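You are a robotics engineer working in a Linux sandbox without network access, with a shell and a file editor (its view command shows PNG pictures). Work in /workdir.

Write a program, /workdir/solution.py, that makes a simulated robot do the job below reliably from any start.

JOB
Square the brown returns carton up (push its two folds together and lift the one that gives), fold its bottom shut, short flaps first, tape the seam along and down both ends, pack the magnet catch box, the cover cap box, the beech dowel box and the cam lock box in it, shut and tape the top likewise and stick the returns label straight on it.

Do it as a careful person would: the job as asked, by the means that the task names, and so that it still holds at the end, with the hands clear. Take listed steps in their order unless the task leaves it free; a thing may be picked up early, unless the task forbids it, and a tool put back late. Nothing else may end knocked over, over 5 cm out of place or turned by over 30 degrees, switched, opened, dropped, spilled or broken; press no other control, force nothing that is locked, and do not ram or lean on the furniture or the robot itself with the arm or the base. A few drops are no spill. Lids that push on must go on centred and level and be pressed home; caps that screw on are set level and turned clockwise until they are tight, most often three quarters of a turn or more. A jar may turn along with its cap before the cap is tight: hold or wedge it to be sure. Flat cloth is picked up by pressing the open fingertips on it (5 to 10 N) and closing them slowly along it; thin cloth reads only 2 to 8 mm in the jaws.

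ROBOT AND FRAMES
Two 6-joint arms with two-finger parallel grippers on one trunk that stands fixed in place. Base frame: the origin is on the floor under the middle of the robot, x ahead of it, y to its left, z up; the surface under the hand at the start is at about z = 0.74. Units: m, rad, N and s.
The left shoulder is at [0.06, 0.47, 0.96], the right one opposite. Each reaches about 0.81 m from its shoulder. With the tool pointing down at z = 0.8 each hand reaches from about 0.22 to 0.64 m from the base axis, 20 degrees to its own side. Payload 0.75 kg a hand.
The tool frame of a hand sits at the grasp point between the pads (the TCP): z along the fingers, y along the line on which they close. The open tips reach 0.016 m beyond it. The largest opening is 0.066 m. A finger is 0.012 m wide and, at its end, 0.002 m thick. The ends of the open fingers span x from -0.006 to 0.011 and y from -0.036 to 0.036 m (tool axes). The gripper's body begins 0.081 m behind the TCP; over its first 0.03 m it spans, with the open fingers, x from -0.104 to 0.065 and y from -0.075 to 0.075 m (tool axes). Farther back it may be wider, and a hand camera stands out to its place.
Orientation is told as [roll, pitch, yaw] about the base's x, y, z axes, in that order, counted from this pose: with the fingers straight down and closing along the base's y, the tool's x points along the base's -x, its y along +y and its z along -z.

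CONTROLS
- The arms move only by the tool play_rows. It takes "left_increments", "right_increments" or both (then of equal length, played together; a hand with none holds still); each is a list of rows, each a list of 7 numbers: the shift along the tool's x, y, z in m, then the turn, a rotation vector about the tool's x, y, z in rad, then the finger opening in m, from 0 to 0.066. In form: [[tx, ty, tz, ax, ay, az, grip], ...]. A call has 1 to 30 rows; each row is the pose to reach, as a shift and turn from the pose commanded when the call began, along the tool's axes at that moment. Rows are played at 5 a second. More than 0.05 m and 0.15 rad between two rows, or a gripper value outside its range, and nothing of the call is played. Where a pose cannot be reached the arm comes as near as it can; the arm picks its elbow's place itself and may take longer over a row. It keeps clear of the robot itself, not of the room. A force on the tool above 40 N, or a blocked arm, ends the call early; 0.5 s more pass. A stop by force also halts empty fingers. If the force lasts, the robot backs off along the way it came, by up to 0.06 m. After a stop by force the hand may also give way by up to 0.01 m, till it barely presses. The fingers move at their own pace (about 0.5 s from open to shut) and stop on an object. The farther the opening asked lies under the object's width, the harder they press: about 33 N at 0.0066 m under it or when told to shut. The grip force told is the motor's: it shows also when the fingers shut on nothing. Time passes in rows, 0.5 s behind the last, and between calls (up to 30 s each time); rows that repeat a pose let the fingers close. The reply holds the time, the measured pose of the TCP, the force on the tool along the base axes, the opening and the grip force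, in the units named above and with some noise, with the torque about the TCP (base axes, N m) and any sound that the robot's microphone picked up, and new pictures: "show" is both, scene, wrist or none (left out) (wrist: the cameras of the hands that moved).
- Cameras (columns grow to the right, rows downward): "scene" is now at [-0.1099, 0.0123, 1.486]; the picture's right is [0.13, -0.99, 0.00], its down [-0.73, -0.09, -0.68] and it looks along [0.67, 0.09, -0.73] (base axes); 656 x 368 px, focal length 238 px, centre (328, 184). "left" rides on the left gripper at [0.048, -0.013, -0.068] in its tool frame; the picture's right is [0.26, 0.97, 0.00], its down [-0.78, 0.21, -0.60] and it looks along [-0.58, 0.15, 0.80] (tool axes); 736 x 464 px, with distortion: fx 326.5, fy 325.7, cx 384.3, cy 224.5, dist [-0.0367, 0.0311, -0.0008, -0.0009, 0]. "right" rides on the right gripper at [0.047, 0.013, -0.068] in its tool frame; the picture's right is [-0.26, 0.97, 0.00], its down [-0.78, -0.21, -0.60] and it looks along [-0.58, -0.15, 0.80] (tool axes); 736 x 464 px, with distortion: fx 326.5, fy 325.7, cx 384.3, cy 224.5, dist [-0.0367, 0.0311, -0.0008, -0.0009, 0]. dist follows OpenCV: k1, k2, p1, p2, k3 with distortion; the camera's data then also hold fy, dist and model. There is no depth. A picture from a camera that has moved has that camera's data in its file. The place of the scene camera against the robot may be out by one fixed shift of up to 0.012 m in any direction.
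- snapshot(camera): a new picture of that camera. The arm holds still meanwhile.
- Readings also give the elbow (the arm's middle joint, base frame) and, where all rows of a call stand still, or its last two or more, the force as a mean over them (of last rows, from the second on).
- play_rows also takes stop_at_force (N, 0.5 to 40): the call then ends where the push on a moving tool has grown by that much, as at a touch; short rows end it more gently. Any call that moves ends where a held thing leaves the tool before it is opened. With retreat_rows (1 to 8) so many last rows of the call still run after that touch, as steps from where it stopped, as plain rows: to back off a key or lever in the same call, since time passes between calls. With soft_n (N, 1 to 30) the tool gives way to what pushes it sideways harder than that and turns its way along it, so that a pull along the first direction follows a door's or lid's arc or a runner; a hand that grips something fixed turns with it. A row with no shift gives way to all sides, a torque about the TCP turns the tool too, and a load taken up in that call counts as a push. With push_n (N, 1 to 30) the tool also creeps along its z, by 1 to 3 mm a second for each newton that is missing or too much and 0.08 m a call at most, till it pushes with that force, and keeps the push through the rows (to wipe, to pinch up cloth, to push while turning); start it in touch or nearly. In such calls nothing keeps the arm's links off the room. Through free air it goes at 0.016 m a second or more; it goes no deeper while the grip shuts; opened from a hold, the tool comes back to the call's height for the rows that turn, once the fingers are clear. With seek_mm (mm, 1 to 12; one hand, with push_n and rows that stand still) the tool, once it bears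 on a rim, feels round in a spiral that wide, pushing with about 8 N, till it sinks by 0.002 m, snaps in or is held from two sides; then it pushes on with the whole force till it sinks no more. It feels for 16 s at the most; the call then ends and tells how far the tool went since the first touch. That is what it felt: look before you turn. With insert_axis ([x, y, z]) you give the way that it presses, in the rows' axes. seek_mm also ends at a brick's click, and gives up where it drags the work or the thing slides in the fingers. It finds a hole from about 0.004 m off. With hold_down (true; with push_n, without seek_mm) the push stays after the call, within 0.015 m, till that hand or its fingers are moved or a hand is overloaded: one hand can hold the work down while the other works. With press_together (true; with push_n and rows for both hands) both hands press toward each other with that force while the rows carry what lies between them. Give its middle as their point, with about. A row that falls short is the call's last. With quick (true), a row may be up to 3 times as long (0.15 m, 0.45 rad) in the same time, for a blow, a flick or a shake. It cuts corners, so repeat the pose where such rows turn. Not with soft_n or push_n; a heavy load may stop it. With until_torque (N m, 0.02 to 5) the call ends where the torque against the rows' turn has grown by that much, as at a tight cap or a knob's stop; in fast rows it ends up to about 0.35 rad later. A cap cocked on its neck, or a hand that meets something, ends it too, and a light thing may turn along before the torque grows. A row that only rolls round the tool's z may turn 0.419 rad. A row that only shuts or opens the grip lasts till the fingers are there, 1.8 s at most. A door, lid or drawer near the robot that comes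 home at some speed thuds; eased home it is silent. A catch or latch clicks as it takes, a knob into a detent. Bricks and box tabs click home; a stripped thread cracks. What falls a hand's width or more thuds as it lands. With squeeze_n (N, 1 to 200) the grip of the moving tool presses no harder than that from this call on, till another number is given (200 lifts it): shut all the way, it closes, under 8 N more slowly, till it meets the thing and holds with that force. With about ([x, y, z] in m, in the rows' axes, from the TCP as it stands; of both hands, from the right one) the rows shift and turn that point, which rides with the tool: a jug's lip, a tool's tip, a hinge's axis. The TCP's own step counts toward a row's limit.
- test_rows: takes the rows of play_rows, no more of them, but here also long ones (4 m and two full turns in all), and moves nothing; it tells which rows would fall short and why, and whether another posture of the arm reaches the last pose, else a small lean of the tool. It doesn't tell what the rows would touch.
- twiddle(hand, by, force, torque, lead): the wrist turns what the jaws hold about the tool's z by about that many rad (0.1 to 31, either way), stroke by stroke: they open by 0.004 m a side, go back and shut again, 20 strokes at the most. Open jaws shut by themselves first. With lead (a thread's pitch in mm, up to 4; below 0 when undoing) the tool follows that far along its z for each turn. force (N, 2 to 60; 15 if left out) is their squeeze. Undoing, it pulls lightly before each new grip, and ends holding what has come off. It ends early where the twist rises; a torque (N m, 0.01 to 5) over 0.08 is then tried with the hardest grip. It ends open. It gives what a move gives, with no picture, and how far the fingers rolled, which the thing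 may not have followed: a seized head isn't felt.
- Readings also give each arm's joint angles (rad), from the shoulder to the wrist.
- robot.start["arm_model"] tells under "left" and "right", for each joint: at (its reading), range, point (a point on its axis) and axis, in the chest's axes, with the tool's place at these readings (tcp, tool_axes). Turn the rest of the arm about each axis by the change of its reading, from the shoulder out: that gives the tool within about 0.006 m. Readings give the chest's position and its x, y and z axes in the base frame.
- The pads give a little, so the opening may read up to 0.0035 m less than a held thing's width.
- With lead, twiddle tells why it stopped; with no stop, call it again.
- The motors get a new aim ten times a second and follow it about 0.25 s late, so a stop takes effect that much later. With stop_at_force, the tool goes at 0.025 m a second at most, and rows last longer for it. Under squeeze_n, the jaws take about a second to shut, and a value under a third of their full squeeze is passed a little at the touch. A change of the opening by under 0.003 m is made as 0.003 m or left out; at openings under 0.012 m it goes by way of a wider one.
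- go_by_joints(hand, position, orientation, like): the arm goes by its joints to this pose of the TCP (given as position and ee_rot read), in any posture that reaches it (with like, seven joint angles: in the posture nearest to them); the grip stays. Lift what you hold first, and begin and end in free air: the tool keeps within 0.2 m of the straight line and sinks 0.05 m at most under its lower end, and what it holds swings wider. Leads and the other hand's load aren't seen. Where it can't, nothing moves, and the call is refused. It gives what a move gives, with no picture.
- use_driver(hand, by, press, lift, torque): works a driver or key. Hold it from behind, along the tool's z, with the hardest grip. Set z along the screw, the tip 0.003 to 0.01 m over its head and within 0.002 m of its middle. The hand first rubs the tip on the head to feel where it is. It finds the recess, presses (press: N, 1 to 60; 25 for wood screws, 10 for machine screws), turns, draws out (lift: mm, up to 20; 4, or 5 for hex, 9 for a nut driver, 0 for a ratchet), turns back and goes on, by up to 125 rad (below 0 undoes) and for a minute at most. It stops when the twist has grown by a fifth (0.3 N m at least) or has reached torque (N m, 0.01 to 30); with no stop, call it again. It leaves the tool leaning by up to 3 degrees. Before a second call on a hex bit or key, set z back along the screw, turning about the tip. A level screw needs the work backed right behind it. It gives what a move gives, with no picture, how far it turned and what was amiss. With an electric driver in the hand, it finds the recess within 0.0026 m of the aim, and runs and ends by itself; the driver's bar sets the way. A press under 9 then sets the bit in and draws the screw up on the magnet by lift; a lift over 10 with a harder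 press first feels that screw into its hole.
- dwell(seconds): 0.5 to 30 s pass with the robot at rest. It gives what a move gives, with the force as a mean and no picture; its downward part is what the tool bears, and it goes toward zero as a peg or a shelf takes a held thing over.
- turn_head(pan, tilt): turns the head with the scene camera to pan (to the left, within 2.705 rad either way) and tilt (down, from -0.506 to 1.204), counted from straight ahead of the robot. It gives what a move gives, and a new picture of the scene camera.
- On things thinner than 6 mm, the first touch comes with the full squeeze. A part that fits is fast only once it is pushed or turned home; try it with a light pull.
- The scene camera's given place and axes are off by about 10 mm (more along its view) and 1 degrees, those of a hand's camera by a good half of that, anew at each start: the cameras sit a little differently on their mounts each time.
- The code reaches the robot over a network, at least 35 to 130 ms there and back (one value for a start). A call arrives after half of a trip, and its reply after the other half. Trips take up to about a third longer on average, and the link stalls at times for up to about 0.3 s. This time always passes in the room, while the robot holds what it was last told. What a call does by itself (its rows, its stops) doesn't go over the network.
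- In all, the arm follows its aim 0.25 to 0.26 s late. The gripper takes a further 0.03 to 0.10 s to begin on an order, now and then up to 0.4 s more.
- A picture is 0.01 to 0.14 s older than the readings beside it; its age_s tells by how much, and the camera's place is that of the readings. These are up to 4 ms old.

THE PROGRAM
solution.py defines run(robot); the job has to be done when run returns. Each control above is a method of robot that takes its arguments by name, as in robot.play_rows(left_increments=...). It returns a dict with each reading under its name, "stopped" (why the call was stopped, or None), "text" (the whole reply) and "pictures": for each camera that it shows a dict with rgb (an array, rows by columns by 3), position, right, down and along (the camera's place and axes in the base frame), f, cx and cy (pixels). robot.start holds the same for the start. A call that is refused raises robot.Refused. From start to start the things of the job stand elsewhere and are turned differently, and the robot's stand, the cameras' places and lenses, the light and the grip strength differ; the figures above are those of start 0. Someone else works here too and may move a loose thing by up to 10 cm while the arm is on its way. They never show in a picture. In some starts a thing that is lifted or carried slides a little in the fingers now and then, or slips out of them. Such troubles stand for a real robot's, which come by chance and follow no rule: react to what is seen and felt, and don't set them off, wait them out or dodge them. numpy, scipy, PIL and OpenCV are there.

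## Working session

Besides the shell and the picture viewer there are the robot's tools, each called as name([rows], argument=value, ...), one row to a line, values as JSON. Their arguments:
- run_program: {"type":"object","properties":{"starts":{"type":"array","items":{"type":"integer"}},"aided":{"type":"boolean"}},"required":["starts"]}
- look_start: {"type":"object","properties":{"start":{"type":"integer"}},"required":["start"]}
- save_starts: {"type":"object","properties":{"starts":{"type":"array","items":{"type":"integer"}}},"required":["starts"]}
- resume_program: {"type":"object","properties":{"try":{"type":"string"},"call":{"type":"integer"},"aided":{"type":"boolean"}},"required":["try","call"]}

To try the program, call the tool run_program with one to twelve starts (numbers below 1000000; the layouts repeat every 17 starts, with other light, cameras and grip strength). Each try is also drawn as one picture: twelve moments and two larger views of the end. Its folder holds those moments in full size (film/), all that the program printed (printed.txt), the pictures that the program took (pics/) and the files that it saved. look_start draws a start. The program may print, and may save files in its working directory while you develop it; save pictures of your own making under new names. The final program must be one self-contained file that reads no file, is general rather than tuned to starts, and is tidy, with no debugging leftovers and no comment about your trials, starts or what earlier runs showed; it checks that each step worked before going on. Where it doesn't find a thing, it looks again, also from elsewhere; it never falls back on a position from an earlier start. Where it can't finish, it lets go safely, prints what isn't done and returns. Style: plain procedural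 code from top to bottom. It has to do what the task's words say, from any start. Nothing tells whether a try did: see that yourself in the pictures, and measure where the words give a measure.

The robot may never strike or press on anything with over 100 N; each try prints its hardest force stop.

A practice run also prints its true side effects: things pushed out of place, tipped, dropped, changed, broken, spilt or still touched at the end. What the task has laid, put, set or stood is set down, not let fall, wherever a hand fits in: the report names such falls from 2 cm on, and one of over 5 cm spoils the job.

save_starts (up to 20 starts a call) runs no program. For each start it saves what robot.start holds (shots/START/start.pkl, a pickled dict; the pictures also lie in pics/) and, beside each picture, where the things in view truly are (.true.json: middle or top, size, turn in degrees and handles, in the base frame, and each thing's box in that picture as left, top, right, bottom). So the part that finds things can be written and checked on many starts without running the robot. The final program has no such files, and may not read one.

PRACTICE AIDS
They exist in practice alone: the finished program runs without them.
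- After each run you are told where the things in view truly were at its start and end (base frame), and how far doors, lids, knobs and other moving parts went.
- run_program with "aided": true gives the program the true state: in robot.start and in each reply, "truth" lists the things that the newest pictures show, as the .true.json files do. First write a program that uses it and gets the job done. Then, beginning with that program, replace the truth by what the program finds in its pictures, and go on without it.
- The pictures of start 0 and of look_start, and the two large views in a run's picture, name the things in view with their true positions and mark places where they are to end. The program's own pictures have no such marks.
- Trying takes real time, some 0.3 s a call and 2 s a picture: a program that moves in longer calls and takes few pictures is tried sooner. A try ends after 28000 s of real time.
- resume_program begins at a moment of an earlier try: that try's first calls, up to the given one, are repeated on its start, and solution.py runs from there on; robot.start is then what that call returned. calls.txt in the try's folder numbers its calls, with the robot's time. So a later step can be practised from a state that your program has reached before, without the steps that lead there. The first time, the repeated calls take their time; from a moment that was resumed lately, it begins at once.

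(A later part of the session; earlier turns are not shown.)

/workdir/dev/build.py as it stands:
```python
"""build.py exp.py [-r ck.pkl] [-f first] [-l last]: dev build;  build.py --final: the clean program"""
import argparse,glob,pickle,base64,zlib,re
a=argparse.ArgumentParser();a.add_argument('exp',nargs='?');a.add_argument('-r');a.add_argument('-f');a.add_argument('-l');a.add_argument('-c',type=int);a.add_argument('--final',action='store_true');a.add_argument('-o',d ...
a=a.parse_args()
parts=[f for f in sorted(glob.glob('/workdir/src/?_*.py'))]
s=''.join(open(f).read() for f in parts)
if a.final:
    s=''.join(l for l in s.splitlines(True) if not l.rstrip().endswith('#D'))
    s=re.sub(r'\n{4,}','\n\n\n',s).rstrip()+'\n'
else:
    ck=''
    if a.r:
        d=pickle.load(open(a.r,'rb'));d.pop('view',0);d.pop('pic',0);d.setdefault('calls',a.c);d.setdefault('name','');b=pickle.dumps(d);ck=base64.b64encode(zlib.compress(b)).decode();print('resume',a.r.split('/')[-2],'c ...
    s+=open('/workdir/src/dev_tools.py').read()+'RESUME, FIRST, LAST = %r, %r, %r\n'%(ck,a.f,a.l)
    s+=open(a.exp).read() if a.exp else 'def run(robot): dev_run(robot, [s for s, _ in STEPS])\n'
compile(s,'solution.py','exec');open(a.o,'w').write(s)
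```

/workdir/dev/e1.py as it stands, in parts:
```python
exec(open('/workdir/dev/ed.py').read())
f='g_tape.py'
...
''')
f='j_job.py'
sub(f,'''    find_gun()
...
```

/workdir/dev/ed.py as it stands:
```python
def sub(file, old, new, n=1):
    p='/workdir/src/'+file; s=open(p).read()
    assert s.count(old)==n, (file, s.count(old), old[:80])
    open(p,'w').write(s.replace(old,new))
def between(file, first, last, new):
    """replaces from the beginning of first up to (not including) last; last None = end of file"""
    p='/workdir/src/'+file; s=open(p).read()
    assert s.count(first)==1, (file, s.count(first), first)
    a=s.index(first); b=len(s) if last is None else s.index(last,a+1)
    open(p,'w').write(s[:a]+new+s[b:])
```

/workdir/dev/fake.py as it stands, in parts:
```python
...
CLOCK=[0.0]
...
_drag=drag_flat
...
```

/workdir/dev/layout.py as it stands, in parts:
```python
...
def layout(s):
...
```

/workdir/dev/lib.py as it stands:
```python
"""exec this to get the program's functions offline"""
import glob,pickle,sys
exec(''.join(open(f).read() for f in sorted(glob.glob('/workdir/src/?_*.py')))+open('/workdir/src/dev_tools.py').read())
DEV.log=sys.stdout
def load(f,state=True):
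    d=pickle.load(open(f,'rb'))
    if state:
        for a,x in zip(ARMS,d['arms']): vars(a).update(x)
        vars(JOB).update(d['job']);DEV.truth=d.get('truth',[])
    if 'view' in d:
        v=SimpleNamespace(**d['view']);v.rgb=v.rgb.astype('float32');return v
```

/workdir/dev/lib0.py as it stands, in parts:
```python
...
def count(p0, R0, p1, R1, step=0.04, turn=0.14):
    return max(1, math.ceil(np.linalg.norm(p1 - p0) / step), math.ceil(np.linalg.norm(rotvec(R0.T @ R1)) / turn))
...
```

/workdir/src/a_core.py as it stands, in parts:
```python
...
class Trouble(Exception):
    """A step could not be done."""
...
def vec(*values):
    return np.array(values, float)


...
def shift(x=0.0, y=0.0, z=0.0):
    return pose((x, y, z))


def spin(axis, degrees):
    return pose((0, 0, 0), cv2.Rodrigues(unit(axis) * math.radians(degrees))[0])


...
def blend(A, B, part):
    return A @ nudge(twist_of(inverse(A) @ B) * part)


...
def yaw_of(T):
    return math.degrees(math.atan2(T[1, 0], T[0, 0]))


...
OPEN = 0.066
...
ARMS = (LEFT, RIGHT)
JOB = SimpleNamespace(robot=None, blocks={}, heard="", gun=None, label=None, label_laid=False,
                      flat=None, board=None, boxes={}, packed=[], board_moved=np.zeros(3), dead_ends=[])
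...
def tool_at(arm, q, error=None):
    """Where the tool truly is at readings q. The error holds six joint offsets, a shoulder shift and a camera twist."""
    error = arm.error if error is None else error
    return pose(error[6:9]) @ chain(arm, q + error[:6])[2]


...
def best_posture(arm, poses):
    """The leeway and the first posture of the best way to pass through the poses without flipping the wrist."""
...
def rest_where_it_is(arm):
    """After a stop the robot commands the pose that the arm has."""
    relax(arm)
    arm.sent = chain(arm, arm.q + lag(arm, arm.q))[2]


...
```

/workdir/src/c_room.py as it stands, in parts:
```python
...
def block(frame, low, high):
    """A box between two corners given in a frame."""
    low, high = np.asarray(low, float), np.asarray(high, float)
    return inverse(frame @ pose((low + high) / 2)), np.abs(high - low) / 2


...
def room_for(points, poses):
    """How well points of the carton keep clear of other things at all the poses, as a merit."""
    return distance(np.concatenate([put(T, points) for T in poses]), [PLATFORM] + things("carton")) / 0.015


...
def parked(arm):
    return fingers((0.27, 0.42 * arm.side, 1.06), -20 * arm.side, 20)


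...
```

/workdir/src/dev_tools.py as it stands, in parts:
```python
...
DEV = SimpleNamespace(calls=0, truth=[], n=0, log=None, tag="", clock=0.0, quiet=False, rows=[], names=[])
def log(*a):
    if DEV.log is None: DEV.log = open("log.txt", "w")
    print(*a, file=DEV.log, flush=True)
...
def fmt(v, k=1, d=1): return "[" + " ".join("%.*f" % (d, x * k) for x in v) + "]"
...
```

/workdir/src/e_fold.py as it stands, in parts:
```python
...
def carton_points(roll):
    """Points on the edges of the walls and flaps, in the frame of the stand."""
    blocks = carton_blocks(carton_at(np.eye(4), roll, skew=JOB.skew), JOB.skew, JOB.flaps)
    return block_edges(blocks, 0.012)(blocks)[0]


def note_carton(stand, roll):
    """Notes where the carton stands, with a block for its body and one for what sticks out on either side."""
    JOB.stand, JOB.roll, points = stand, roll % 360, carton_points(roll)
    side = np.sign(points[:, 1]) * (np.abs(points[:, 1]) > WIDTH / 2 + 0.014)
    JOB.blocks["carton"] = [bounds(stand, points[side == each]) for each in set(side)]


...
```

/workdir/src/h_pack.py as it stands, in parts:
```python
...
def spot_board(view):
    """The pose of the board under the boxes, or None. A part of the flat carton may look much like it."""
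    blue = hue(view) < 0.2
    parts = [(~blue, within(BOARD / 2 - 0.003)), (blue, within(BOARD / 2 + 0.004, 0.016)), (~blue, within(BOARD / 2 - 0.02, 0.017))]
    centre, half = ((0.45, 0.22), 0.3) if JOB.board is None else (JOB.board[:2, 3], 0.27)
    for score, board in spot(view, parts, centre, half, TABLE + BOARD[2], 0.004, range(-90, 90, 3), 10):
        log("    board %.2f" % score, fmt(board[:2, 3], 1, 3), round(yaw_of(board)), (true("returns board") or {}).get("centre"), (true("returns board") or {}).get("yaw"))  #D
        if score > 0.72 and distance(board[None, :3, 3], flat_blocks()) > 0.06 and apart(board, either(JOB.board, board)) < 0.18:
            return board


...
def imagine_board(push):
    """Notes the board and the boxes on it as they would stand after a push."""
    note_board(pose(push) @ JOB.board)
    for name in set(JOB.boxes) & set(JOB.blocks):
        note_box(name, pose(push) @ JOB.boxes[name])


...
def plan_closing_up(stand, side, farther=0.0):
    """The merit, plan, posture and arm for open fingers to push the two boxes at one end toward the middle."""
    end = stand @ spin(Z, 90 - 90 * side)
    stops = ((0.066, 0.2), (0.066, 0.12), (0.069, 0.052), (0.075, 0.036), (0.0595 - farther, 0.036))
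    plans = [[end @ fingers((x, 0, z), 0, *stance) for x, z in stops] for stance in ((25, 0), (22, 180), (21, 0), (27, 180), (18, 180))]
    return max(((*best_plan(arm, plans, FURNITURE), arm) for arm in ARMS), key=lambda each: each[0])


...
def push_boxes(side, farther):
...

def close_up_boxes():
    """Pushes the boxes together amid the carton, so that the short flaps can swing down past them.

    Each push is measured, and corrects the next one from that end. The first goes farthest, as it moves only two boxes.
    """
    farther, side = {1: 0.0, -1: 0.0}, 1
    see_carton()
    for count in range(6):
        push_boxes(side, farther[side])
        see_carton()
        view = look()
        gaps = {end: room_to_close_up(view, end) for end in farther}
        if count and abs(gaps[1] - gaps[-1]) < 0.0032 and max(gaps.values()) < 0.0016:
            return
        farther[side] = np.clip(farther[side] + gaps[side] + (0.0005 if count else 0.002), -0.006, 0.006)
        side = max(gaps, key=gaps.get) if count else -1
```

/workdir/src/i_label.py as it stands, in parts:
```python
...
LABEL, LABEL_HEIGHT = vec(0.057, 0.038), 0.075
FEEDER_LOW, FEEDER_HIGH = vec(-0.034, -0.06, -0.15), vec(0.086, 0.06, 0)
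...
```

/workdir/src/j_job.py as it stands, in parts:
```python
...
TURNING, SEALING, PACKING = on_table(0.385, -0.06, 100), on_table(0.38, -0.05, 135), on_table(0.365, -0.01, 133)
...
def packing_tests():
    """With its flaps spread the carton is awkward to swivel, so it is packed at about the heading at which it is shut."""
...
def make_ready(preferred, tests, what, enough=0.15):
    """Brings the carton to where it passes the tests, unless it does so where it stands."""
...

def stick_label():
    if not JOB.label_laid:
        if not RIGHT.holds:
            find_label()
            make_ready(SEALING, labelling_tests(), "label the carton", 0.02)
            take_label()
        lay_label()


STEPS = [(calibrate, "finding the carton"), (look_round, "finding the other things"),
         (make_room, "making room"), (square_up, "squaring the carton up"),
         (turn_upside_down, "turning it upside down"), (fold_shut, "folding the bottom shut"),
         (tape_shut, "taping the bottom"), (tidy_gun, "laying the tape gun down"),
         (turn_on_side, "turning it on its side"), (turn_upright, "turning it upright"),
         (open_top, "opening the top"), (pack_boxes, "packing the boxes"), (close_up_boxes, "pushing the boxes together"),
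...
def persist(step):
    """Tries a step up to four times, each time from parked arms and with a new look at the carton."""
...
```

```bash
cd /workdir; sed -i 's/if score > 0.72 and distance(board/if score > 0.74 and distance(board/' src/h_pack.py; cat > dev/dry2.py <<'E'
"""dry runs with noise: dry2.py seed.. (layout = seed mod 17)"""
exec(open('/workdir/dev/layout.py').read())
exec(open('/workdir/dev/fake.py').read())
R=None
def jitter(mm,deg,extra=(0,0,0)):
    for k in range(6):
        f=1-k/5
        S=shift(*(f*(R.normal(0,mm/1000,2)+np.array(extra[:2]))))@JOB.stand@spin(Z,f*(R.normal(0,deg)+extra[2]))
        if room_for(carton_points(JOB.roll),[S])>min(-0.1,room_for(carton_points(JOB.roll),[JOB.stand])-0.01): break
    note_carton(S,JOB.roll)
def after(name,fn):
    f=globals()[name]
    def g(*a,**k):
        r=f(*a,**k);fn(*a);return r
    g.__name__=name;globals()[name]=g
after('open_past_square',lambda *a:jitter(6,2,(0,-0.06*(R.random()<0.15),0)))
after('slide_carton',lambda *a:jitter(3,1))
after('put_box',lambda slot,h:jitter(2,1,(*(R.random()*0.008*np.array([1,1.1])),-R.random()*4)))
after('fold_long_flaps',lambda *a:jitter(4,2))
after('fold_short_flaps',lambda *a:jitter(4,2))
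after('spread_long_flaps',lambda *a:jitter(3,1))
after('tape_seam',lambda *a:jitter(4,2))
_tc=turn_carton
def turn_carton(stand,roll):
    before=JOB.roll;_tc(stand,roll)
    if R.random()<0.08:
        log('   SIM turn fails');note_carton(stand@shift(y=-0.055),before);jitter(2,1);raise Trouble('not turned')
    jitter(4,1.5)
def drag_flat(flat,goal): _drag(flat,goal);JOB.flat=blend(flat,goal,0.87)
for s in [int(a) for a in sys.argv[1:]]:
    R=np.random.default_rng(s)
    t=layout(s%17);JOB.packed=[];JOB.label_laid=False;JOB.board_moved=np.zeros(3);JOB.gun_home=JOB.gun;JOB.heard=''
    imagine_board(np.r_[R.normal(0,0.004,2),0]);JOB.edge+=R.choice([-0.005,0,0.005,0.01])
    JOB.label=shift(*R.normal(0,0.003,2))@JOB.label;JOB.flat=shift(*R.normal(0,0.003,2))@JOB.flat
    JOB.blocks['feeder']=[block(JOB.label,FEEDER_LOW,FEEDER_HIGH), block(JOB.label, (*-LABEL, -0.01), (*LABEL, 0))]
    for a in ARMS:
        a.grip=a.width=OPEN;a.error=np.r_[R.normal(0,1,6)*vec(0.012,0.02,0.02,0.035,0.035,0.035),R.normal(0,0.002,3),np.zeros(6)]
        a.q=best_posture(a,[parked(a)])[1];a.pose=tool_at(a,a.q);rest_where_it_is(a)
    JOB.robot=SimpleNamespace(dwell=lambda **k:None)
    JOB.blocks.pop('carton',None)
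    DEV.log=open('/workdir/dev/dry/%d.txt'%s,'w');CLOCK[0]=0;t0=time.time();res='ok'
    for step,what in STEPS[1:]:
        step=globals()[step.__name__]
        log('==',what,'t=%.0f cpu %.0f'%(CLOCK[0],time.time()-t0))
        pickle.dump({"arms": [dict(vars(a)) for a in ARMS], "job": {k: v for k, v in vars(JOB).items() if k != "robot"}},open('/workdir/dev/dry/%d_ck.pkl'%s,'wb'))
        try: persist(step)
        except Exception as e:
            res='FAIL %s: %r'%(what,e);log(res);log(traceback.format_exc())
            pickle.dump({"arms": [dict(vars(a)) for a in ARMS], "job": {k: v for k, v in vars(JOB).items() if k != "robot"}},open('/workdir/dev/dry/%d_end.pkl'%s,'wb'))
            break
    DEV.log.close();n=open('/workdir/dev/dry/%d.txt'%s).read().count('TROUBLE')
    print(s,'L%d'%(s%17),res,'troubles',n,'t=%.0f cpu %.0f'%(CLOCK[0],time.time()-t0),flush=True)
E
mkdir -p dev/dry; python3 - <<'E'
exec(open('/workdir/dev/ed.py').read())
s=open('/workdir/src/h_pack.py').read()
i=s.index('def close_up_boxes():');body=s[i:];open('/workdir/src/h_pack.py','w').write(s[:i].rstrip('\n')+'\n')
body=body.replace('''        push_boxes(side, farther[side])
''','''        if plan_closing_up(JOB.stand, side, farther[side])[0] <= 0:
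            make_ready(PACKING, packing_tests(), "pack the carton")
        push_boxes(side, farther[side])
''')
sub('j_job.py','def stick_label():',body.rstrip('\n')+'\n\n\ndef stick_label():')
E
python3 -c "
import pickle,glob,numpy as np
E=np.array([a['error'][:9] for f in glob.glob('/workdir/runs/091_*/ck_make_room.pkl') for a in pickle.load(open(f,'rb'))['arms']]);print(E.std(0).round(3),E.mean(0).round(3))"
(OMP_NUM_THREADS=1 timeout 560 python3 dev/dry2.py $(seq 17 2 51) > dev/o1.txt 2>&1 &  OMP_NUM_THREADS=1 timeout 560 python3 dev/dry2.py $(seq 18 2 52) > dev/o2.txt 2>&1; wait); cat dev/o1.txt dev/o2.txt | cut -c1-200
```

```text
[0.011 0.005 0.005 0.043 0.023 0.035 0.002 0.002 0.002] [ 0.001 -0.    -0.001  0.006 -0.005  0.007 -0.     0.     0.002]
17 L0 ok troubles 0 t=1086 cpu 57
19 L2 ok troubles 3 t=1304 cpu 66
21 L4 ok troubles 0 t=1174 cpu 41
23 L6 ok troubles 0 t=1103 cpu 11
25 L8 ok troubles 0 t=1160 cpu 24
27 L10 ok troubles 1 t=1217 cpu 171
29 L12 ok troubles 0 t=1130 cpu 117
31 L14 ok troubles 0 t=1098 cpu 15
33 L16 ok troubles 0 t=1095 cpu 21
18 L1 ok troubles 1 t=1194 cpu 64
20 L3 ok troubles 1 t=1160 cpu 124
22 L5 ok troubles 0 t=1278 cpu 178
24 L7 ok troubles 0 t=1112 cpu 54
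26 L9 FAIL folding the top shut: Trouble('there is no room to shut the carton') troubles 4 t=765 cpu 55
```

```bash
cd /workdir; for s in 19 27 18 20; do echo "-- $s"; grep -B3 TROUBLE dev/dry/$s.txt | grep -E "TROUBLE|SIM|PLACE|ready" | cut -c1-100; done; grep -E "^==|PLACE|ready|TROUBLE" dev/dry/26.txt | tail -22 | cut -c1-100 | head -16; cat > dev/q5.py <<'E'
exec(open('/workdir/dev/lib.py').read())
load(sys.argv[1]);print('stand',fmt(JOB.stand[:2,3],1,3),round(yaw_of(JOB.stand)),'edge',JOB.edge,'board',fmt(JOB.board[:2,3],1,3),round(yaw_of(JOB.board)),'moved',fmt(JOB.board_moved,1000,0),[fmt(a.error[:6],1,2) for a in ARMS])
tests=eval(sys.argv[2]);P=eval(sys.argv[3])
for m in ((0,0,0),(0,0,7),(0,0,-7),(0,-.04,0),(0,-.04,7),(0,-.08,0),(-.03,0,0),(-.03,-.04,0),(.03,-.04,0),(0,0.04,0)):
    S=shift(*m[:2])@P@spin(Z,m[2]);print(m,fmt([t(S) for t in tests],1,2))
E
python3 dev/q5.py dev/dry/26_end.pkl "sealing_tests(0)+[homecoming_test()]" SEALING
```

```text
-- 19
   SIM turn fails
   TROUBLE not turned
   SIM turn fails
   TROUBLE not turned
   SIM turn fails
   TROUBLE not turned
-- 27
   SIM turn fails
   TROUBLE not turned
-- 18
   SIM turn fails
   TROUBLE not turned
-- 20
   SIM turn fails
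   TROUBLE not turned
== opening the top t=467 cpu 34
   ready pack the carton -inf
   PLACE pack the carton 0.39 (0.335 -0.050 119)
   ready pack the carton -inf
   PLACE pack the carton 0.39 (0.335 -0.050 119)
   ready pack the carton 0.17
== packing the boxes t=549 cpu 39
== pushing the boxes together t=695 cpu 42
== folding the top shut t=731 cpu 42
   ready shut the carton -1.98
   PLACE shut the carton -inf 
   TROUBLE there is no room to shut the carton
   ready shut the carton -1.98
   PLACE shut the carton -inf 
   TROUBLE there is no room to shut the carton
   ready shut the carton -1.98
stand [0.356 -0.030] 110 edge 0.26 board [0.416 0.202] 90 moved [0 0 0] ['[-0.00 0.03 0.02 0.00 0.02 0.05]', '[-0.01 -0.03 -0.04 0.01 -0.04 0.01]']
(0, 0, 0) [1.36 0.99 1.00 -0.98 1.00 1.00 2.06]
(0, 0, 7) [1.59 0.91 1.00 -0.91 1.00 1.00 2.29]
(0, 0, -7) [1.23 0.96 1.00 -1.05 1.00 1.00 1.93]
(0, -0.04, 0) [2.20 1.00 1.00 -0.87 1.00 1.00 4.73]
(0, -0.04, 7) [2.20 1.00 1.00 -0.80 1.00 1.00 4.96]
(0, -0.08, 0) [2.20 0.17 1.00 -0.76 0.45 1.00 7.37]
(-0.03, 0, 0) [1.00 1.00 1.00 -0.96 1.00 1.00 2.06]
(-0.03, -0.04, 0) [1.00 1.00 1.00 -0.85 1.00 1.00 4.73]
(0.03, -0.04, 0) [3.40 0.93 1.00 -0.90 0.90 1.00 4.73]
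(0, 0.04, 0) [-0.60 0.86 1.00 -1.08 0.97 0.88 0.10]
```

```bash
cd /workdir; sed -i 's/vec(0.012,0.02,0.02,0.035,0.035,0.035)/vec(0.011,0.005,0.005,0.043,0.023,0.035)/' dev/dry2.py; python3 dev/build.py && rm -rf src_bak_092 && cp -r src src_bak_092; (OMP_NUM_THREADS=1 nohup nice -n 19 python3 dev/dry2.py 26 $(seq 28 2 34) $(seq 35 100) > dev/o1.txt 2>&1 &)
```

```text
(no output)
```

run_program(starts=[141,155,161,168,170,173,177,179,180,181,183,186], aided=true)

```text
start 141: the program ran to its end; ended at 1651 s after 845 calls; force stops 0; side effects: none; picture: runs/092_start141/film.png
truly, at the start (base frame, m): brown returns carton middle [0.364, -0.015, 0.742], turned -63.0 degrees; magnet catch box middle [0.408, 0.401, 0.767], turned 179.0 degrees; brown returns carton inside top [0.325, -0.035, 0.818], turned -63.0 degrees; cover cap box middle [0.304, 0.403, 0.767], turned 179.0 degrees; beech dowel box middle [0.406, 0.305, 0.767], turned 179.0 degrees; cam lock box middle [0.302, 0.307, 0.767], turned 179.0 degrees; returns label middle [0.501, -0.325, 0.815], turned -75.0 degrees; returns board middle [0.355, 0.354, 0.744], turned 179.0 degrees; brown returns carton left bottom flap middle [0.275, -0.027, 0.748], turned to 0.0 degrees (shut 90.0, open 0.0); brown returns carton left wall middle [0.351, 0.012, 0.748], turned to 2.0 degrees (shut 90.0, open 0.0); brown returns carton front bottom flap middle [0.285, -0.056, 0.742], turned to 0.0 degrees (shut 90.0, open 0.0); brown returns carton left top flap middle [0.426, 0.051, 0.748], turned to 0.0 degrees (shut 90.0, open 0.0); brown returns carton front top flap middle [0.443, 0.025, 0.742], turned to 0.0 degrees (shut 90.0, open 0.0); brown returns carton back bottom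 flap middle [0.354, -0.189, 0.751], turned to 0.0 degrees (shut 90.0, open 0.0); brown returns carton back wall middle [0.433, -0.148, 0.751], turned to 178.0 degrees (shut 90.0, open 0.0); pink polishing cloth middle [0.678, 0.457, 0.756], its own corners [[0.552, 0.421, 0.742], [0.648, 0.474, 0.741], [0.77, 0.567, 0.741], [0.734, 0.392, 0.741]], 24% lying open
truly, at the end (base frame, m): brown returns carton middle [0.426, 0.01, 0.792], turned -38.0 degrees; returns label middle [0.358, -0.07, 0.845], turned 52.0 degrees; returns board middle [0.355, 0.354, 0.744], turned 179.0 degrees; red tape gun middle [0.467, -0.489, 0.769], turned 0.0 degrees; label feeder middle [0.526, -0.318, 0.777], turned -75.0 degrees; brown returns carton back top flap middle [0.356, -0.083, 0.843], turned to 90.5 degrees (shut 90.0, open 0.0); brown returns carton back wall middle [0.333, -0.113, 0.792], turned to 91.4 degrees (shut 90.0, open 0.0); brown returns carton right top flap middle [0.432, -0.095, 0.837], turned to 93.0 degrees (shut 90.0, open 0.0)
truly, parts that move: brown returns carton left bottom flap turns from 90 (shut) to 0 (open) degrees: 0 at the start, 0 to 154.5 on the way, 89.7 at the end; brown returns carton left wall turns from 90 (shut) to 0 (open) degrees: 2 at the start, 2 to 135 on the way, 88.6 at the end; brown returns carton front bottom flap turns from 90 (shut) to 0 (open) degrees: 0 at the start, -2.8 to 90.4 on the way, 90 at the end; brown returns carton left top flap turns from 90 (shut) to 0 (open) degrees: 0 at the start, 0 to 154.8 on the way, 93.6 at the end; brown returns carton front top flap turns from 90 (shut) to 0 (open) degrees: 0 at the start, -74.4 to 90.6 on the way, 90.5 at the end; brown returns carton back bottom flap turns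 from 90 (shut) to 0 (open) degrees: 0 at the start, -2.1 to 90.5 on the way, 90 at the end; brown returns carton back wall turns from 90 (shut) to 0 (open) degrees: 178 at the start, 45 to 178 on the way, 91.4 at the end; brown returns carton back top flap turns from 90 (shut) to 0 (open) degrees: 0 at the start, -74.1 to 90.6 on the way, 90.5 at the end

start 155: the program ran to its end; ended at 1024 s after 526 calls; force stops 0; side effects: none; picture: runs/092_start155/film.png
truly, at the start (base frame, m): brown returns carton middle [0.43, -0.004, 0.742], turned -88.0 degrees; magnet catch box middle [0.354, 0.286, 0.767], turned -71.0 degrees; brown returns carton inside top [0.385, -0.005, 0.818], turned -88.0 degrees; cover cap box middle [0.388, 0.188, 0.767], turned -71.0 degrees; beech dowel box middle [0.444, 0.318, 0.767], turned -71.0 degrees; cam lock box middle [0.478, 0.22, 0.767], turned -71.0 degrees; returns label middle [0.551, -0.317, 0.815], turned -78.0 degrees; brown returns carton front bottom flap middle [0.341, -0.007, 0.742], turned to 0.0 degrees (shut 90.0, open 0.0); brown returns carton left bottom flap middle [0.344, 0.024, 0.748], turned to 0.0 degrees (shut 90.0, open 0.0); brown returns carton back bottom flap middle [0.346, -0.156, 0.751], turned to 0.0 degrees (shut 90.0, open 0.0); returns board middle [0.416, 0.253, 0.744], turned -71.0 degrees; brown returns carton left wall middle [0.429, 0.026, 0.748], turned to 2.0 degrees (shut 90.0, open 0.0); brown returns carton back wall middle [0.434, -0.153, 0.751], turned to 178.0 degrees (shut 90.0, open 0.0); brown returns carton left top flap middle [0.514, 0.029, 0.748], turned to 0.0 degrees (shut 90.0, open 0.0); brown returns carton front top flap middle [0.518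, -0.001, 0.742], turned to 0.0 degrees (shut 90.0, open 0.0); brown returns carton back top flap middle [0.523, -0.151, 0.751], turned to 0.0 degrees (shut 90.0, open 0.0)
truly, at the end (base frame, m): brown returns carton middle [0.338, -0.094, 0.866], turned -27.0 degrees; magnet catch box middle [0.354, 0.286, 0.767], turned -71.0 degrees; brown returns carton inside top [0.373, -0.026, 0.911], turned -27.0 degrees; cover cap box middle [0.388, 0.188, 0.767], turned -71.0 degrees; beech dowel box middle [0.444, 0.318, 0.767], turned -71.0 degrees; cam lock box middle [0.478, 0.22, 0.767], turned -71.0 degrees; returns label middle [0.551, -0.317, 0.815], turned -78.0 degrees; brown returns carton front bottom flap middle [0.338, -0.094, 0.955], turned to 1.0 degrees (shut 90.0, open 0.0); returns board middle [0.416, 0.253, 0.744], turned -71.0 degrees; brown returns carton right bottom flap middle [0.481, -0.084, 0.951], turned to 0.1 degrees (shut 90.0, open 0.0); brown returns carton left bottom flap middle [0.292, 0.015, 0.951], turned to 0.4 degrees (shut 90.0, open 0.0); brown returns carton front top flap middle [0.338, -0.094, 0.778], turned to 0.8 degrees (shut 90.0, open 0.0); label feeder middle [0.577, -0.312, 0.777], turned -78.0 degrees
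truly, parts that move: brown returns carton front bottom flap turns from 90 (shut) to 0 (open) degrees: 0 at the start, 0 to 1 on the way, 1 at the end; brown returns carton left bottom flap turns from 90 (shut) to 0 (open) degrees: 0 at the start, 0 to 0.4 on the way, 0.4 at the end; brown returns carton back bottom flap turns from 90 (shut) to 0 (open) degrees: 0 at the start, 0 to 0 on the way, -0 at the end; brown returns carton left wall turns from 90 (shut) to 0 (open) degrees: 2 at the start, 2 to 135 on the way, 78 at the end; brown returns carton back wall turns from 90 (shut) to 0 (open) degrees: 178 at the start, 45 to 178 on the way, 102 at the end; brown returns carton left top flap turns from 90 (shut) to 0 (open) degrees: 0 at the start, 0 to 0 on the way, 0 at the end; brown returns carton front top flap turns from 90 (shut) to 0 (open) degrees: 0 at the start, 0 to 2.6 on the way, 0.8 at the end; brown returns carton back top flap turns from 90 (shut) to 0 (open) degrees: 0 at the start, 0 to 1.3 on the way, 0.8 at the end
FAILED <run_path>.Trouble: the arms find no way to fold the short flaps

start 161: the program ran to its end; ended at 1842 s after 1000 calls; force stops 0; side effects: none; picture: runs/092_start161/film.png
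truly, at the start (base frame, m): brown returns carton middle [0.401, -0.129, 0.742], turned -96.0 degrees; magnet catch box middle [0.298, 0.171, 0.767], turned -44.0 degrees; brown returns carton inside top [0.357, -0.125, 0.818], turned -96.0 degrees; cover cap box middle [0.373, 0.1, 0.767], turned -44.0 degrees; beech dowel box middle [0.365, 0.241, 0.767], turned -44.0 degrees; cam lock box middle [0.44, 0.169, 0.767], turned -44.0 degrees; returns label middle [0.527, -0.41, 0.815], turned -103.0 degrees; returns board middle [0.369, 0.17, 0.744], turned -44.0 degrees; brown returns carton left bottom flap middle [0.319, -0.091, 0.748], turned to 0.0 degrees (shut 90.0, open 0.0); brown returns carton front bottom flap middle [0.313, -0.12, 0.742], turned to 0.0 degrees (shut 90.0, open 0.0); brown returns carton left wall middle [0.404, -0.099, 0.748], turned to 2.0 degrees (shut 90.0, open 0.0); brown returns carton back bottom flap middle [0.298, -0.27, 0.751], turned to 0.0 degrees (shut 90.0, open 0.0); brown returns carton left top flap middle [0.488, -0.107, 0.748], turned to 0.0 degrees (shut 90.0, open 0.0); brown returns carton back wall middle [0.386, -0.278, 0.751], turned to 178.0 degrees (shut 90.0, open 0.0); brown returns carton front top flap middle [0.489, -0.138, 0.742], turned to 0.0 degrees (shut 90.0, open 0.0); brown returns carton back top flap middle [0.475, -0.287, 0.751], turned to 0.0 degrees (shut 90.0, open 0.0)
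truly, at the end (base frame, m): brown returns carton middle [0.409, -0.003, 0.792], turned -43.0 degrees; returns label middle [0.326, -0.067, 0.847], turned 51.0 degrees; red tape gun middle [0.413, -0.597, 0.769], turned 7.0 degrees; brown returns carton back top flap middle [0.333, -0.09, 0.844], turned to 88.1 degrees (shut 90.0, open 0.0); brown returns carton back wall middle [0.307, -0.118, 0.792], turned to 91.8 degrees (shut 90.0, open 0.0); label feeder middle [0.552, -0.416, 0.777], turned -103.0 degrees; brown returns carton right top flap middle [0.408, -0.108, 0.838], turned to 92.0 degrees (shut 90.0, open 0.0); returns board middle [0.381, 0.183, 0.744], turned -45.0 degrees; brown returns carton right wall middle [0.436, -0.134, 0.792], turned to 88.2 degrees (shut 90.0, open 0.0)
truly, parts that move: brown returns carton left bottom flap turns from 90 (shut) to 0 (open) degrees: 0 at the start, 0 to 154.7 on the way, 89.7 at the end; brown returns carton front bottom flap turns from 90 (shut) to 0 (open) degrees: 0 at the start, -3.6 to 90.4 on the way, 90 at the end; brown returns carton left wall turns from 90 (shut) to 0 (open) degrees: 2 at the start, 2 to 135 on the way, 88.2 at the end; brown returns carton back bottom flap turns from 90 (shut) to 0 (open) degrees: 0 at the start, -2.9 to 90.5 on the way, 90 at the end; brown returns carton left top flap turns from 90 (shut) to 0 (open) degrees: 0 at the start, -1.1 to 154.6 on the way, 91.9 at the end; brown returns carton back wall turns from 90 (shut) to 0 (open) degrees: 178 at the start, 45 to 178 on the way, 91.8 at the end; brown returns carton front top flap turns from 90 (shut) to 0 (open) degrees: 0 at the start, -66.4 to 90.4 on the way, 88.7 at the end; brown returns carton back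 top flap turns from 90 (shut) to 0 (open) degrees: 0 at the start, -67.7 to 90.4 on the way, 88.1 at the end

start 168: the program ran to its end; ended at 1946 s after 983 calls; force stops 0; side effects: none; picture: runs/092_start168/film.png
truly, at the start (base frame, m): brown returns carton middle [0.41, 0.105, 0.742], turned -90.0 degrees; magnet catch box middle [0.467, 0.423, 0.767], turned 164.0 degrees; brown returns carton inside top [0.365, 0.105, 0.818], turned -90.0 degrees; cover cap box middle [0.367, 0.451, 0.767], turned 164.0 degrees; beech dowel box middle [0.441, 0.331, 0.767], turned 164.0 degrees; cam lock box middle [0.341, 0.359, 0.767], turned 164.0 degrees; returns label middle [0.514, -0.235, 0.815], turned -90.0 degrees; brown returns carton back bottom flap middle [0.321, -0.045, 0.751], turned to 0.0 degrees (shut 90.0, open 0.0); brown returns carton front bottom flap middle [0.321, 0.105, 0.742], turned to 0.0 degrees (shut 90.0, open 0.0); brown returns carton left bottom flap middle [0.325, 0.135, 0.748], turned to 0.0 degrees (shut 90.0, open 0.0); returns board middle [0.404, 0.391, 0.744], turned 164.0 degrees; brown returns carton back wall middle [0.41, -0.045, 0.751], turned to 178.0 degrees (shut 90.0, open 0.0); brown returns carton left wall middle [0.41, 0.135, 0.748], turned to 2.0 degrees (shut 90.0, open 0.0); brown returns carton back top flap middle [0.499, -0.045, 0.751], turned to 0.0 degrees (shut 90.0, open 0.0); brown returns carton front top flap middle [0.499, 0.105, 0.742], turned to 0.0 degrees (shut 90.0, open 0.0); brown returns carton left top flap middle [0.495, 0.135, 0.748], turned to 0.0 degrees (shut 90.0, open 0.0)
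truly, at the end (base frame, m): brown returns carton middle [0.431, 0.028, 0.792], turned -44.0 degrees; returns label middle [0.358, -0.047, 0.845], turned 46.0 degrees; returns board middle [0.405, 0.395, 0.744], turned 165.0 degrees; red tape gun middle [0.444, -0.366, 0.769], turned 3.0 degrees; brown returns carton back top flap middle [0.354, -0.058, 0.843], turned to 90.4 degrees (shut 90.0, open 0.0); brown returns carton back wall middle [0.328, -0.086, 0.792], turned to 91.7 degrees (shut 90.0, open 0.0); label feeder middle [0.54, -0.235, 0.777], turned -90.0 degrees; brown returns carton right top flap middle [0.428, -0.077, 0.837], turned to 92.6 degrees (shut 90.0, open 0.0)
truly, parts that move: brown returns carton back bottom flap turns from 90 (shut) to 0 (open) degrees: 0 at the start, -3 to 90.5 on the way, 90 at the end; brown returns carton front bottom flap turns from 90 (shut) to 0 (open) degrees: 0 at the start, -3 to 90.4 on the way, 90 at the end; brown returns carton left bottom flap turns from 90 (shut) to 0 (open) degrees: 0 at the start, 0 to 154.8 on the way, 89.7 at the end; brown returns carton back wall turns from 90 (shut) to 0 (open) degrees: 178 at the start, 45 to 178 on the way, 91.7 at the end; brown returns carton left wall turns from 90 (shut) to 0 (open) degrees: 2 at the start, 2 to 135 on the way, 88.3 at the end; brown returns carton back top flap turns from 90 (shut) to 0 (open) degrees: 0 at the start, -68.9 to 90.4 on the way, 90.4 at the end; brown returns carton front top flap turns from 90 (shut) to 0 (open) degrees: 0 at the start, -65.5 to 90.4 on the way, 90.3 at the end; brown returns carton left top flap turns from 90 (shut) to 0 (open) degrees: 0 at the start, 0 to 153.7 on the way, 91.1 at the end

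start 170: the program ran to its end; ended at 1497 s after 806 calls; force stops 0; side effects: none; picture: runs/092_start170/film.png
truly, at the start (base frame, m): brown returns carton middle [0.39, -0.04, 0.742], turned -88.0 degrees; magnet catch box middle [0.322, 0.259, 0.767], turned -33.0 degrees; brown returns carton inside top [0.346, -0.042, 0.818], turned -88.0 degrees; cover cap box middle [0.409, 0.203, 0.767], turned -33.0 degrees; beech dowel box middle [0.374, 0.34, 0.767], turned -33.0 degrees; cam lock box middle [0.461, 0.284, 0.767], turned -33.0 degrees; returns label middle [0.514, -0.385, 0.815], turned -90.0 degrees; returns board middle [0.392, 0.272, 0.744], turned -33.0 degrees; brown returns carton left bottom flap middle [0.304, -0.013, 0.748], turned to 0.0 degrees (shut 90.0, open 0.0); brown returns carton front bottom flap middle [0.301, -0.044, 0.742], turned to 0.0 degrees (shut 90.0, open 0.0); brown returns carton left wall middle [0.389, -0.01, 0.748], turned to 2.0 degrees (shut 90.0, open 0.0); brown returns carton back bottom flap middle [0.307, -0.193, 0.751], turned to 0.0 degrees (shut 90.0, open 0.0); brown returns carton back wall middle [0.396, -0.19, 0.751], turned to 178.0 degrees (shut 90.0, open 0.0); brown returns carton left top flap middle [0.474, -0.007, 0.748], turned to 0.0 degrees (shut 90.0, open 0.0); brown returns carton front top flap middle [0.479, -0.037, 0.742], turned to 0.0 degrees (shut 90.0, open 0.0); brown returns carton back top flap middle [0.484, -0.187, 0.751], turned to 0.0 degrees (shut 90.0, open 0.0)
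truly, at the end (base frame, m): brown returns carton middle [0.434, 0.006, 0.792], turned -43.0 degrees; returns label middle [0.363, -0.07, 0.845], turned 46.0 degrees; red tape gun middle [0.422, -0.544, 0.769], turned -6.0 degrees; returns board middle [0.399, 0.282, 0.744], turned -33.0 degrees; label feeder middle [0.54, -0.385, 0.777], turned -90.0 degrees; brown returns carton back top flap middle [0.358, -0.081, 0.843], turned to 90.4 degrees (shut 90.0, open 0.0); brown returns carton back wall middle [0.332, -0.109, 0.792], turned to 91.8 degrees (shut 90.0, open 0.0); brown returns carton right top flap middle [0.432, -0.099, 0.837], turned to 93.1 degrees (shut 90.0, open 0.0)
truly, parts that move: brown returns carton left bottom flap turns from 90 (shut) to 0 (open) degrees: 0 at the start, 0 to 154.4 on the way, 89.7 at the end; brown returns carton front bottom flap turns from 90 (shut) to 0 (open) degrees: 0 at the start, -3.1 to 90.4 on the way, 90.1 at the end; brown returns carton left wall turns from 90 (shut) to 0 (open) degrees: 2 at the start, 2 to 135 on the way, 88.2 at the end; brown returns carton back bottom flap turns from 90 (shut) to 0 (open) degrees: 0 at the start, -3.6 to 90.5 on the way, 90 at the end; brown returns carton back wall turns from 90 (shut) to 0 (open) degrees: 178 at the start, 45 to 178 on the way, 91.8 at the end; brown returns carton left top flap turns from 90 (shut) to 0 (open) degrees: 0 at the start, 0 to 154.3 on the way, 93.1 at the end; brown returns carton front top flap turns from 90 (shut) to 0 (open) degrees: 0 at the start, -70 to 90.5 on the way, 90.4 at the end; brown returns carton back top flap turns from 90 (shut) to 0 (open) degrees: 0 at the start, -72.7 to 90.5 on the way, 90.4 at the end

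start 173: the program ran to its end; ended at 1454 s after 811 calls; force stops 0; side effects: none; picture: runs/092_start173/film.png
truly, at the start (base frame, m): brown returns carton middle [0.41, 0.005, 0.742], turned -90.0 degrees; magnet catch box middle [0.447, 0.315, 0.767], turned 159.0 degrees; brown returns carton inside top [0.365, 0.005, 0.818], turned -90.0 degrees; cover cap box middle [0.35, 0.353, 0.767], turned 159.0 degrees; beech dowel box middle [0.412, 0.225, 0.767], turned 159.0 degrees; cam lock box middle [0.315, 0.263, 0.767], turned 159.0 degrees; returns label middle [0.514, -0.335, 0.815], turned -90.0 degrees; returns board middle [0.381, 0.289, 0.744], turned 159.0 degrees; brown returns carton front bottom flap middle [0.321, 0.005, 0.742], turned to 0.0 degrees (shut 90.0, open 0.0); brown returns carton left bottom flap middle [0.325, 0.035, 0.748], turned to 0.0 degrees (shut 90.0, open 0.0); brown returns carton back bottom flap middle [0.321, -0.145, 0.751], turned to 0.0 degrees (shut 90.0, open 0.0); brown returns carton left wall middle [0.41, 0.035, 0.748], turned to 2.0 degrees (shut 90.0, open 0.0); brown returns carton back wall middle [0.41, -0.145, 0.751], turned to 178.0 degrees (shut 90.0, open 0.0); brown returns carton left top flap middle [0.495, 0.035, 0.748], turned to 0.0 degrees (shut 90.0, open 0.0); brown returns carton front top flap middle [0.499, 0.005, 0.742], turned to 0.0 degrees (shut 90.0, open 0.0); brown returns carton back top flap middle [0.499, -0.145, 0.751], turned to 0.0 degrees (shut 90.0, open 0.0)
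truly, at the end (base frame, m): brown returns carton middle [0.438, 0.028, 0.792], turned -45.0 degrees; returns label middle [0.364, -0.046, 0.845], turned 45.0 degrees; red tape gun middle [0.443, -0.472, 0.769], turned 2.0 degrees; returns board middle [0.384, 0.293, 0.744], turned 158.0 degrees; label feeder middle [0.54, -0.335, 0.777], turned -90.0 degrees; brown returns carton back top flap middle [0.359, -0.057, 0.843], turned to 90.4 degrees (shut 90.0, open 0.0); brown returns carton back wall middle [0.333, -0.085, 0.792], turned to 91.6 degrees (shut 90.0, open 0.0)
truly, parts that move: brown returns carton front bottom flap turns from 90 (shut) to 0 (open) degrees: 0 at the start, -1.5 to 90.4 on the way, 90 at the end; brown returns carton left bottom flap turns from 90 (shut) to 0 (open) degrees: 0 at the start, 0 to 154.6 on the way, 89.7 at the end; brown returns carton back bottom flap turns from 90 (shut) to 0 (open) degrees: 0 at the start, -1.5 to 90.5 on the way, 90 at the end; brown returns carton left wall turns from 90 (shut) to 0 (open) degrees: 2 at the start, 2 to 135 on the way, 88.4 at the end; brown returns carton back wall turns from 90 (shut) to 0 (open) degrees: 178 at the start, 45 to 178 on the way, 91.6 at the end; brown returns carton left top flap turns from 90 (shut) to 0 (open) degrees: 0 at the start, -0.5 to 155.1 on the way, 93.5 at the end; brown returns carton front top flap turns from 90 (shut) to 0 (open) degrees: 0 at the start, -67 to 90.6 on the way, 90.4 at the end; brown returns carton back top flap turns from 90 (shut) to 0 (open) degrees: 0 at the start, -68.5 to 90.6 on the way, 90.4 at the end

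start 177: the program ran to its end; ended at 1588 s after 853 calls; force stops 0; side effects: none; picture: runs/092_start177/film.png
truly, at the start (base frame, m): brown returns carton middle [0.41, 0.055, 0.742], turned -90.0 degrees; magnet catch box middle [0.454, 0.338, 0.767], turned -83.0 degrees; brown returns carton inside top [0.365, 0.055, 0.818], turned -90.0 degrees; cover cap box middle [0.466, 0.235, 0.767], turned -83.0 degrees; beech dowel box middle [0.55, 0.349, 0.767], turned -83.0 degrees; cam lock box middle [0.562, 0.246, 0.767], turned -83.0 degrees; returns label middle [0.514, -0.285, 0.815], turned -90.0 degrees; brown returns carton back bottom flap middle [0.321, -0.095, 0.751], turned to 0.0 degrees (shut 90.0, open 0.0); brown returns carton front bottom flap middle [0.321, 0.055, 0.742], turned to 0.0 degrees (shut 90.0, open 0.0); brown returns carton left bottom flap middle [0.325, 0.085, 0.748], turned to 0.0 degrees (shut 90.0, open 0.0); brown returns carton back wall middle [0.41, -0.095, 0.751], turned to 178.0 degrees (shut 90.0, open 0.0); returns board middle [0.508, 0.292, 0.744], turned -83.0 degrees; brown returns carton left wall middle [0.41, 0.085, 0.748], turned to 2.0 degrees (shut 90.0, open 0.0); brown returns carton back top flap middle [0.499, -0.095, 0.751], turned to 0.0 degrees (shut 90.0, open 0.0); brown returns carton left top flap middle [0.495, 0.085, 0.748], turned to 0.0 degrees (shut 90.0, open 0.0); brown returns carton front top flap middle [0.499, 0.055, 0.742], turned to 0.0 degrees (shut 90.0, open 0.0)
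truly, at the end (base frame, m): brown returns carton middle [0.43, 0.05, 0.792], turned -39.0 degrees; returns label middle [0.364, -0.031, 0.845], turned 52.0 degrees; red tape gun middle [0.44, -0.422, 0.769], turned 1.0 degrees; label feeder middle [0.54, -0.285, 0.777], turned -90.0 degrees; returns board middle [0.508, 0.292, 0.744], turned -83.0 degrees
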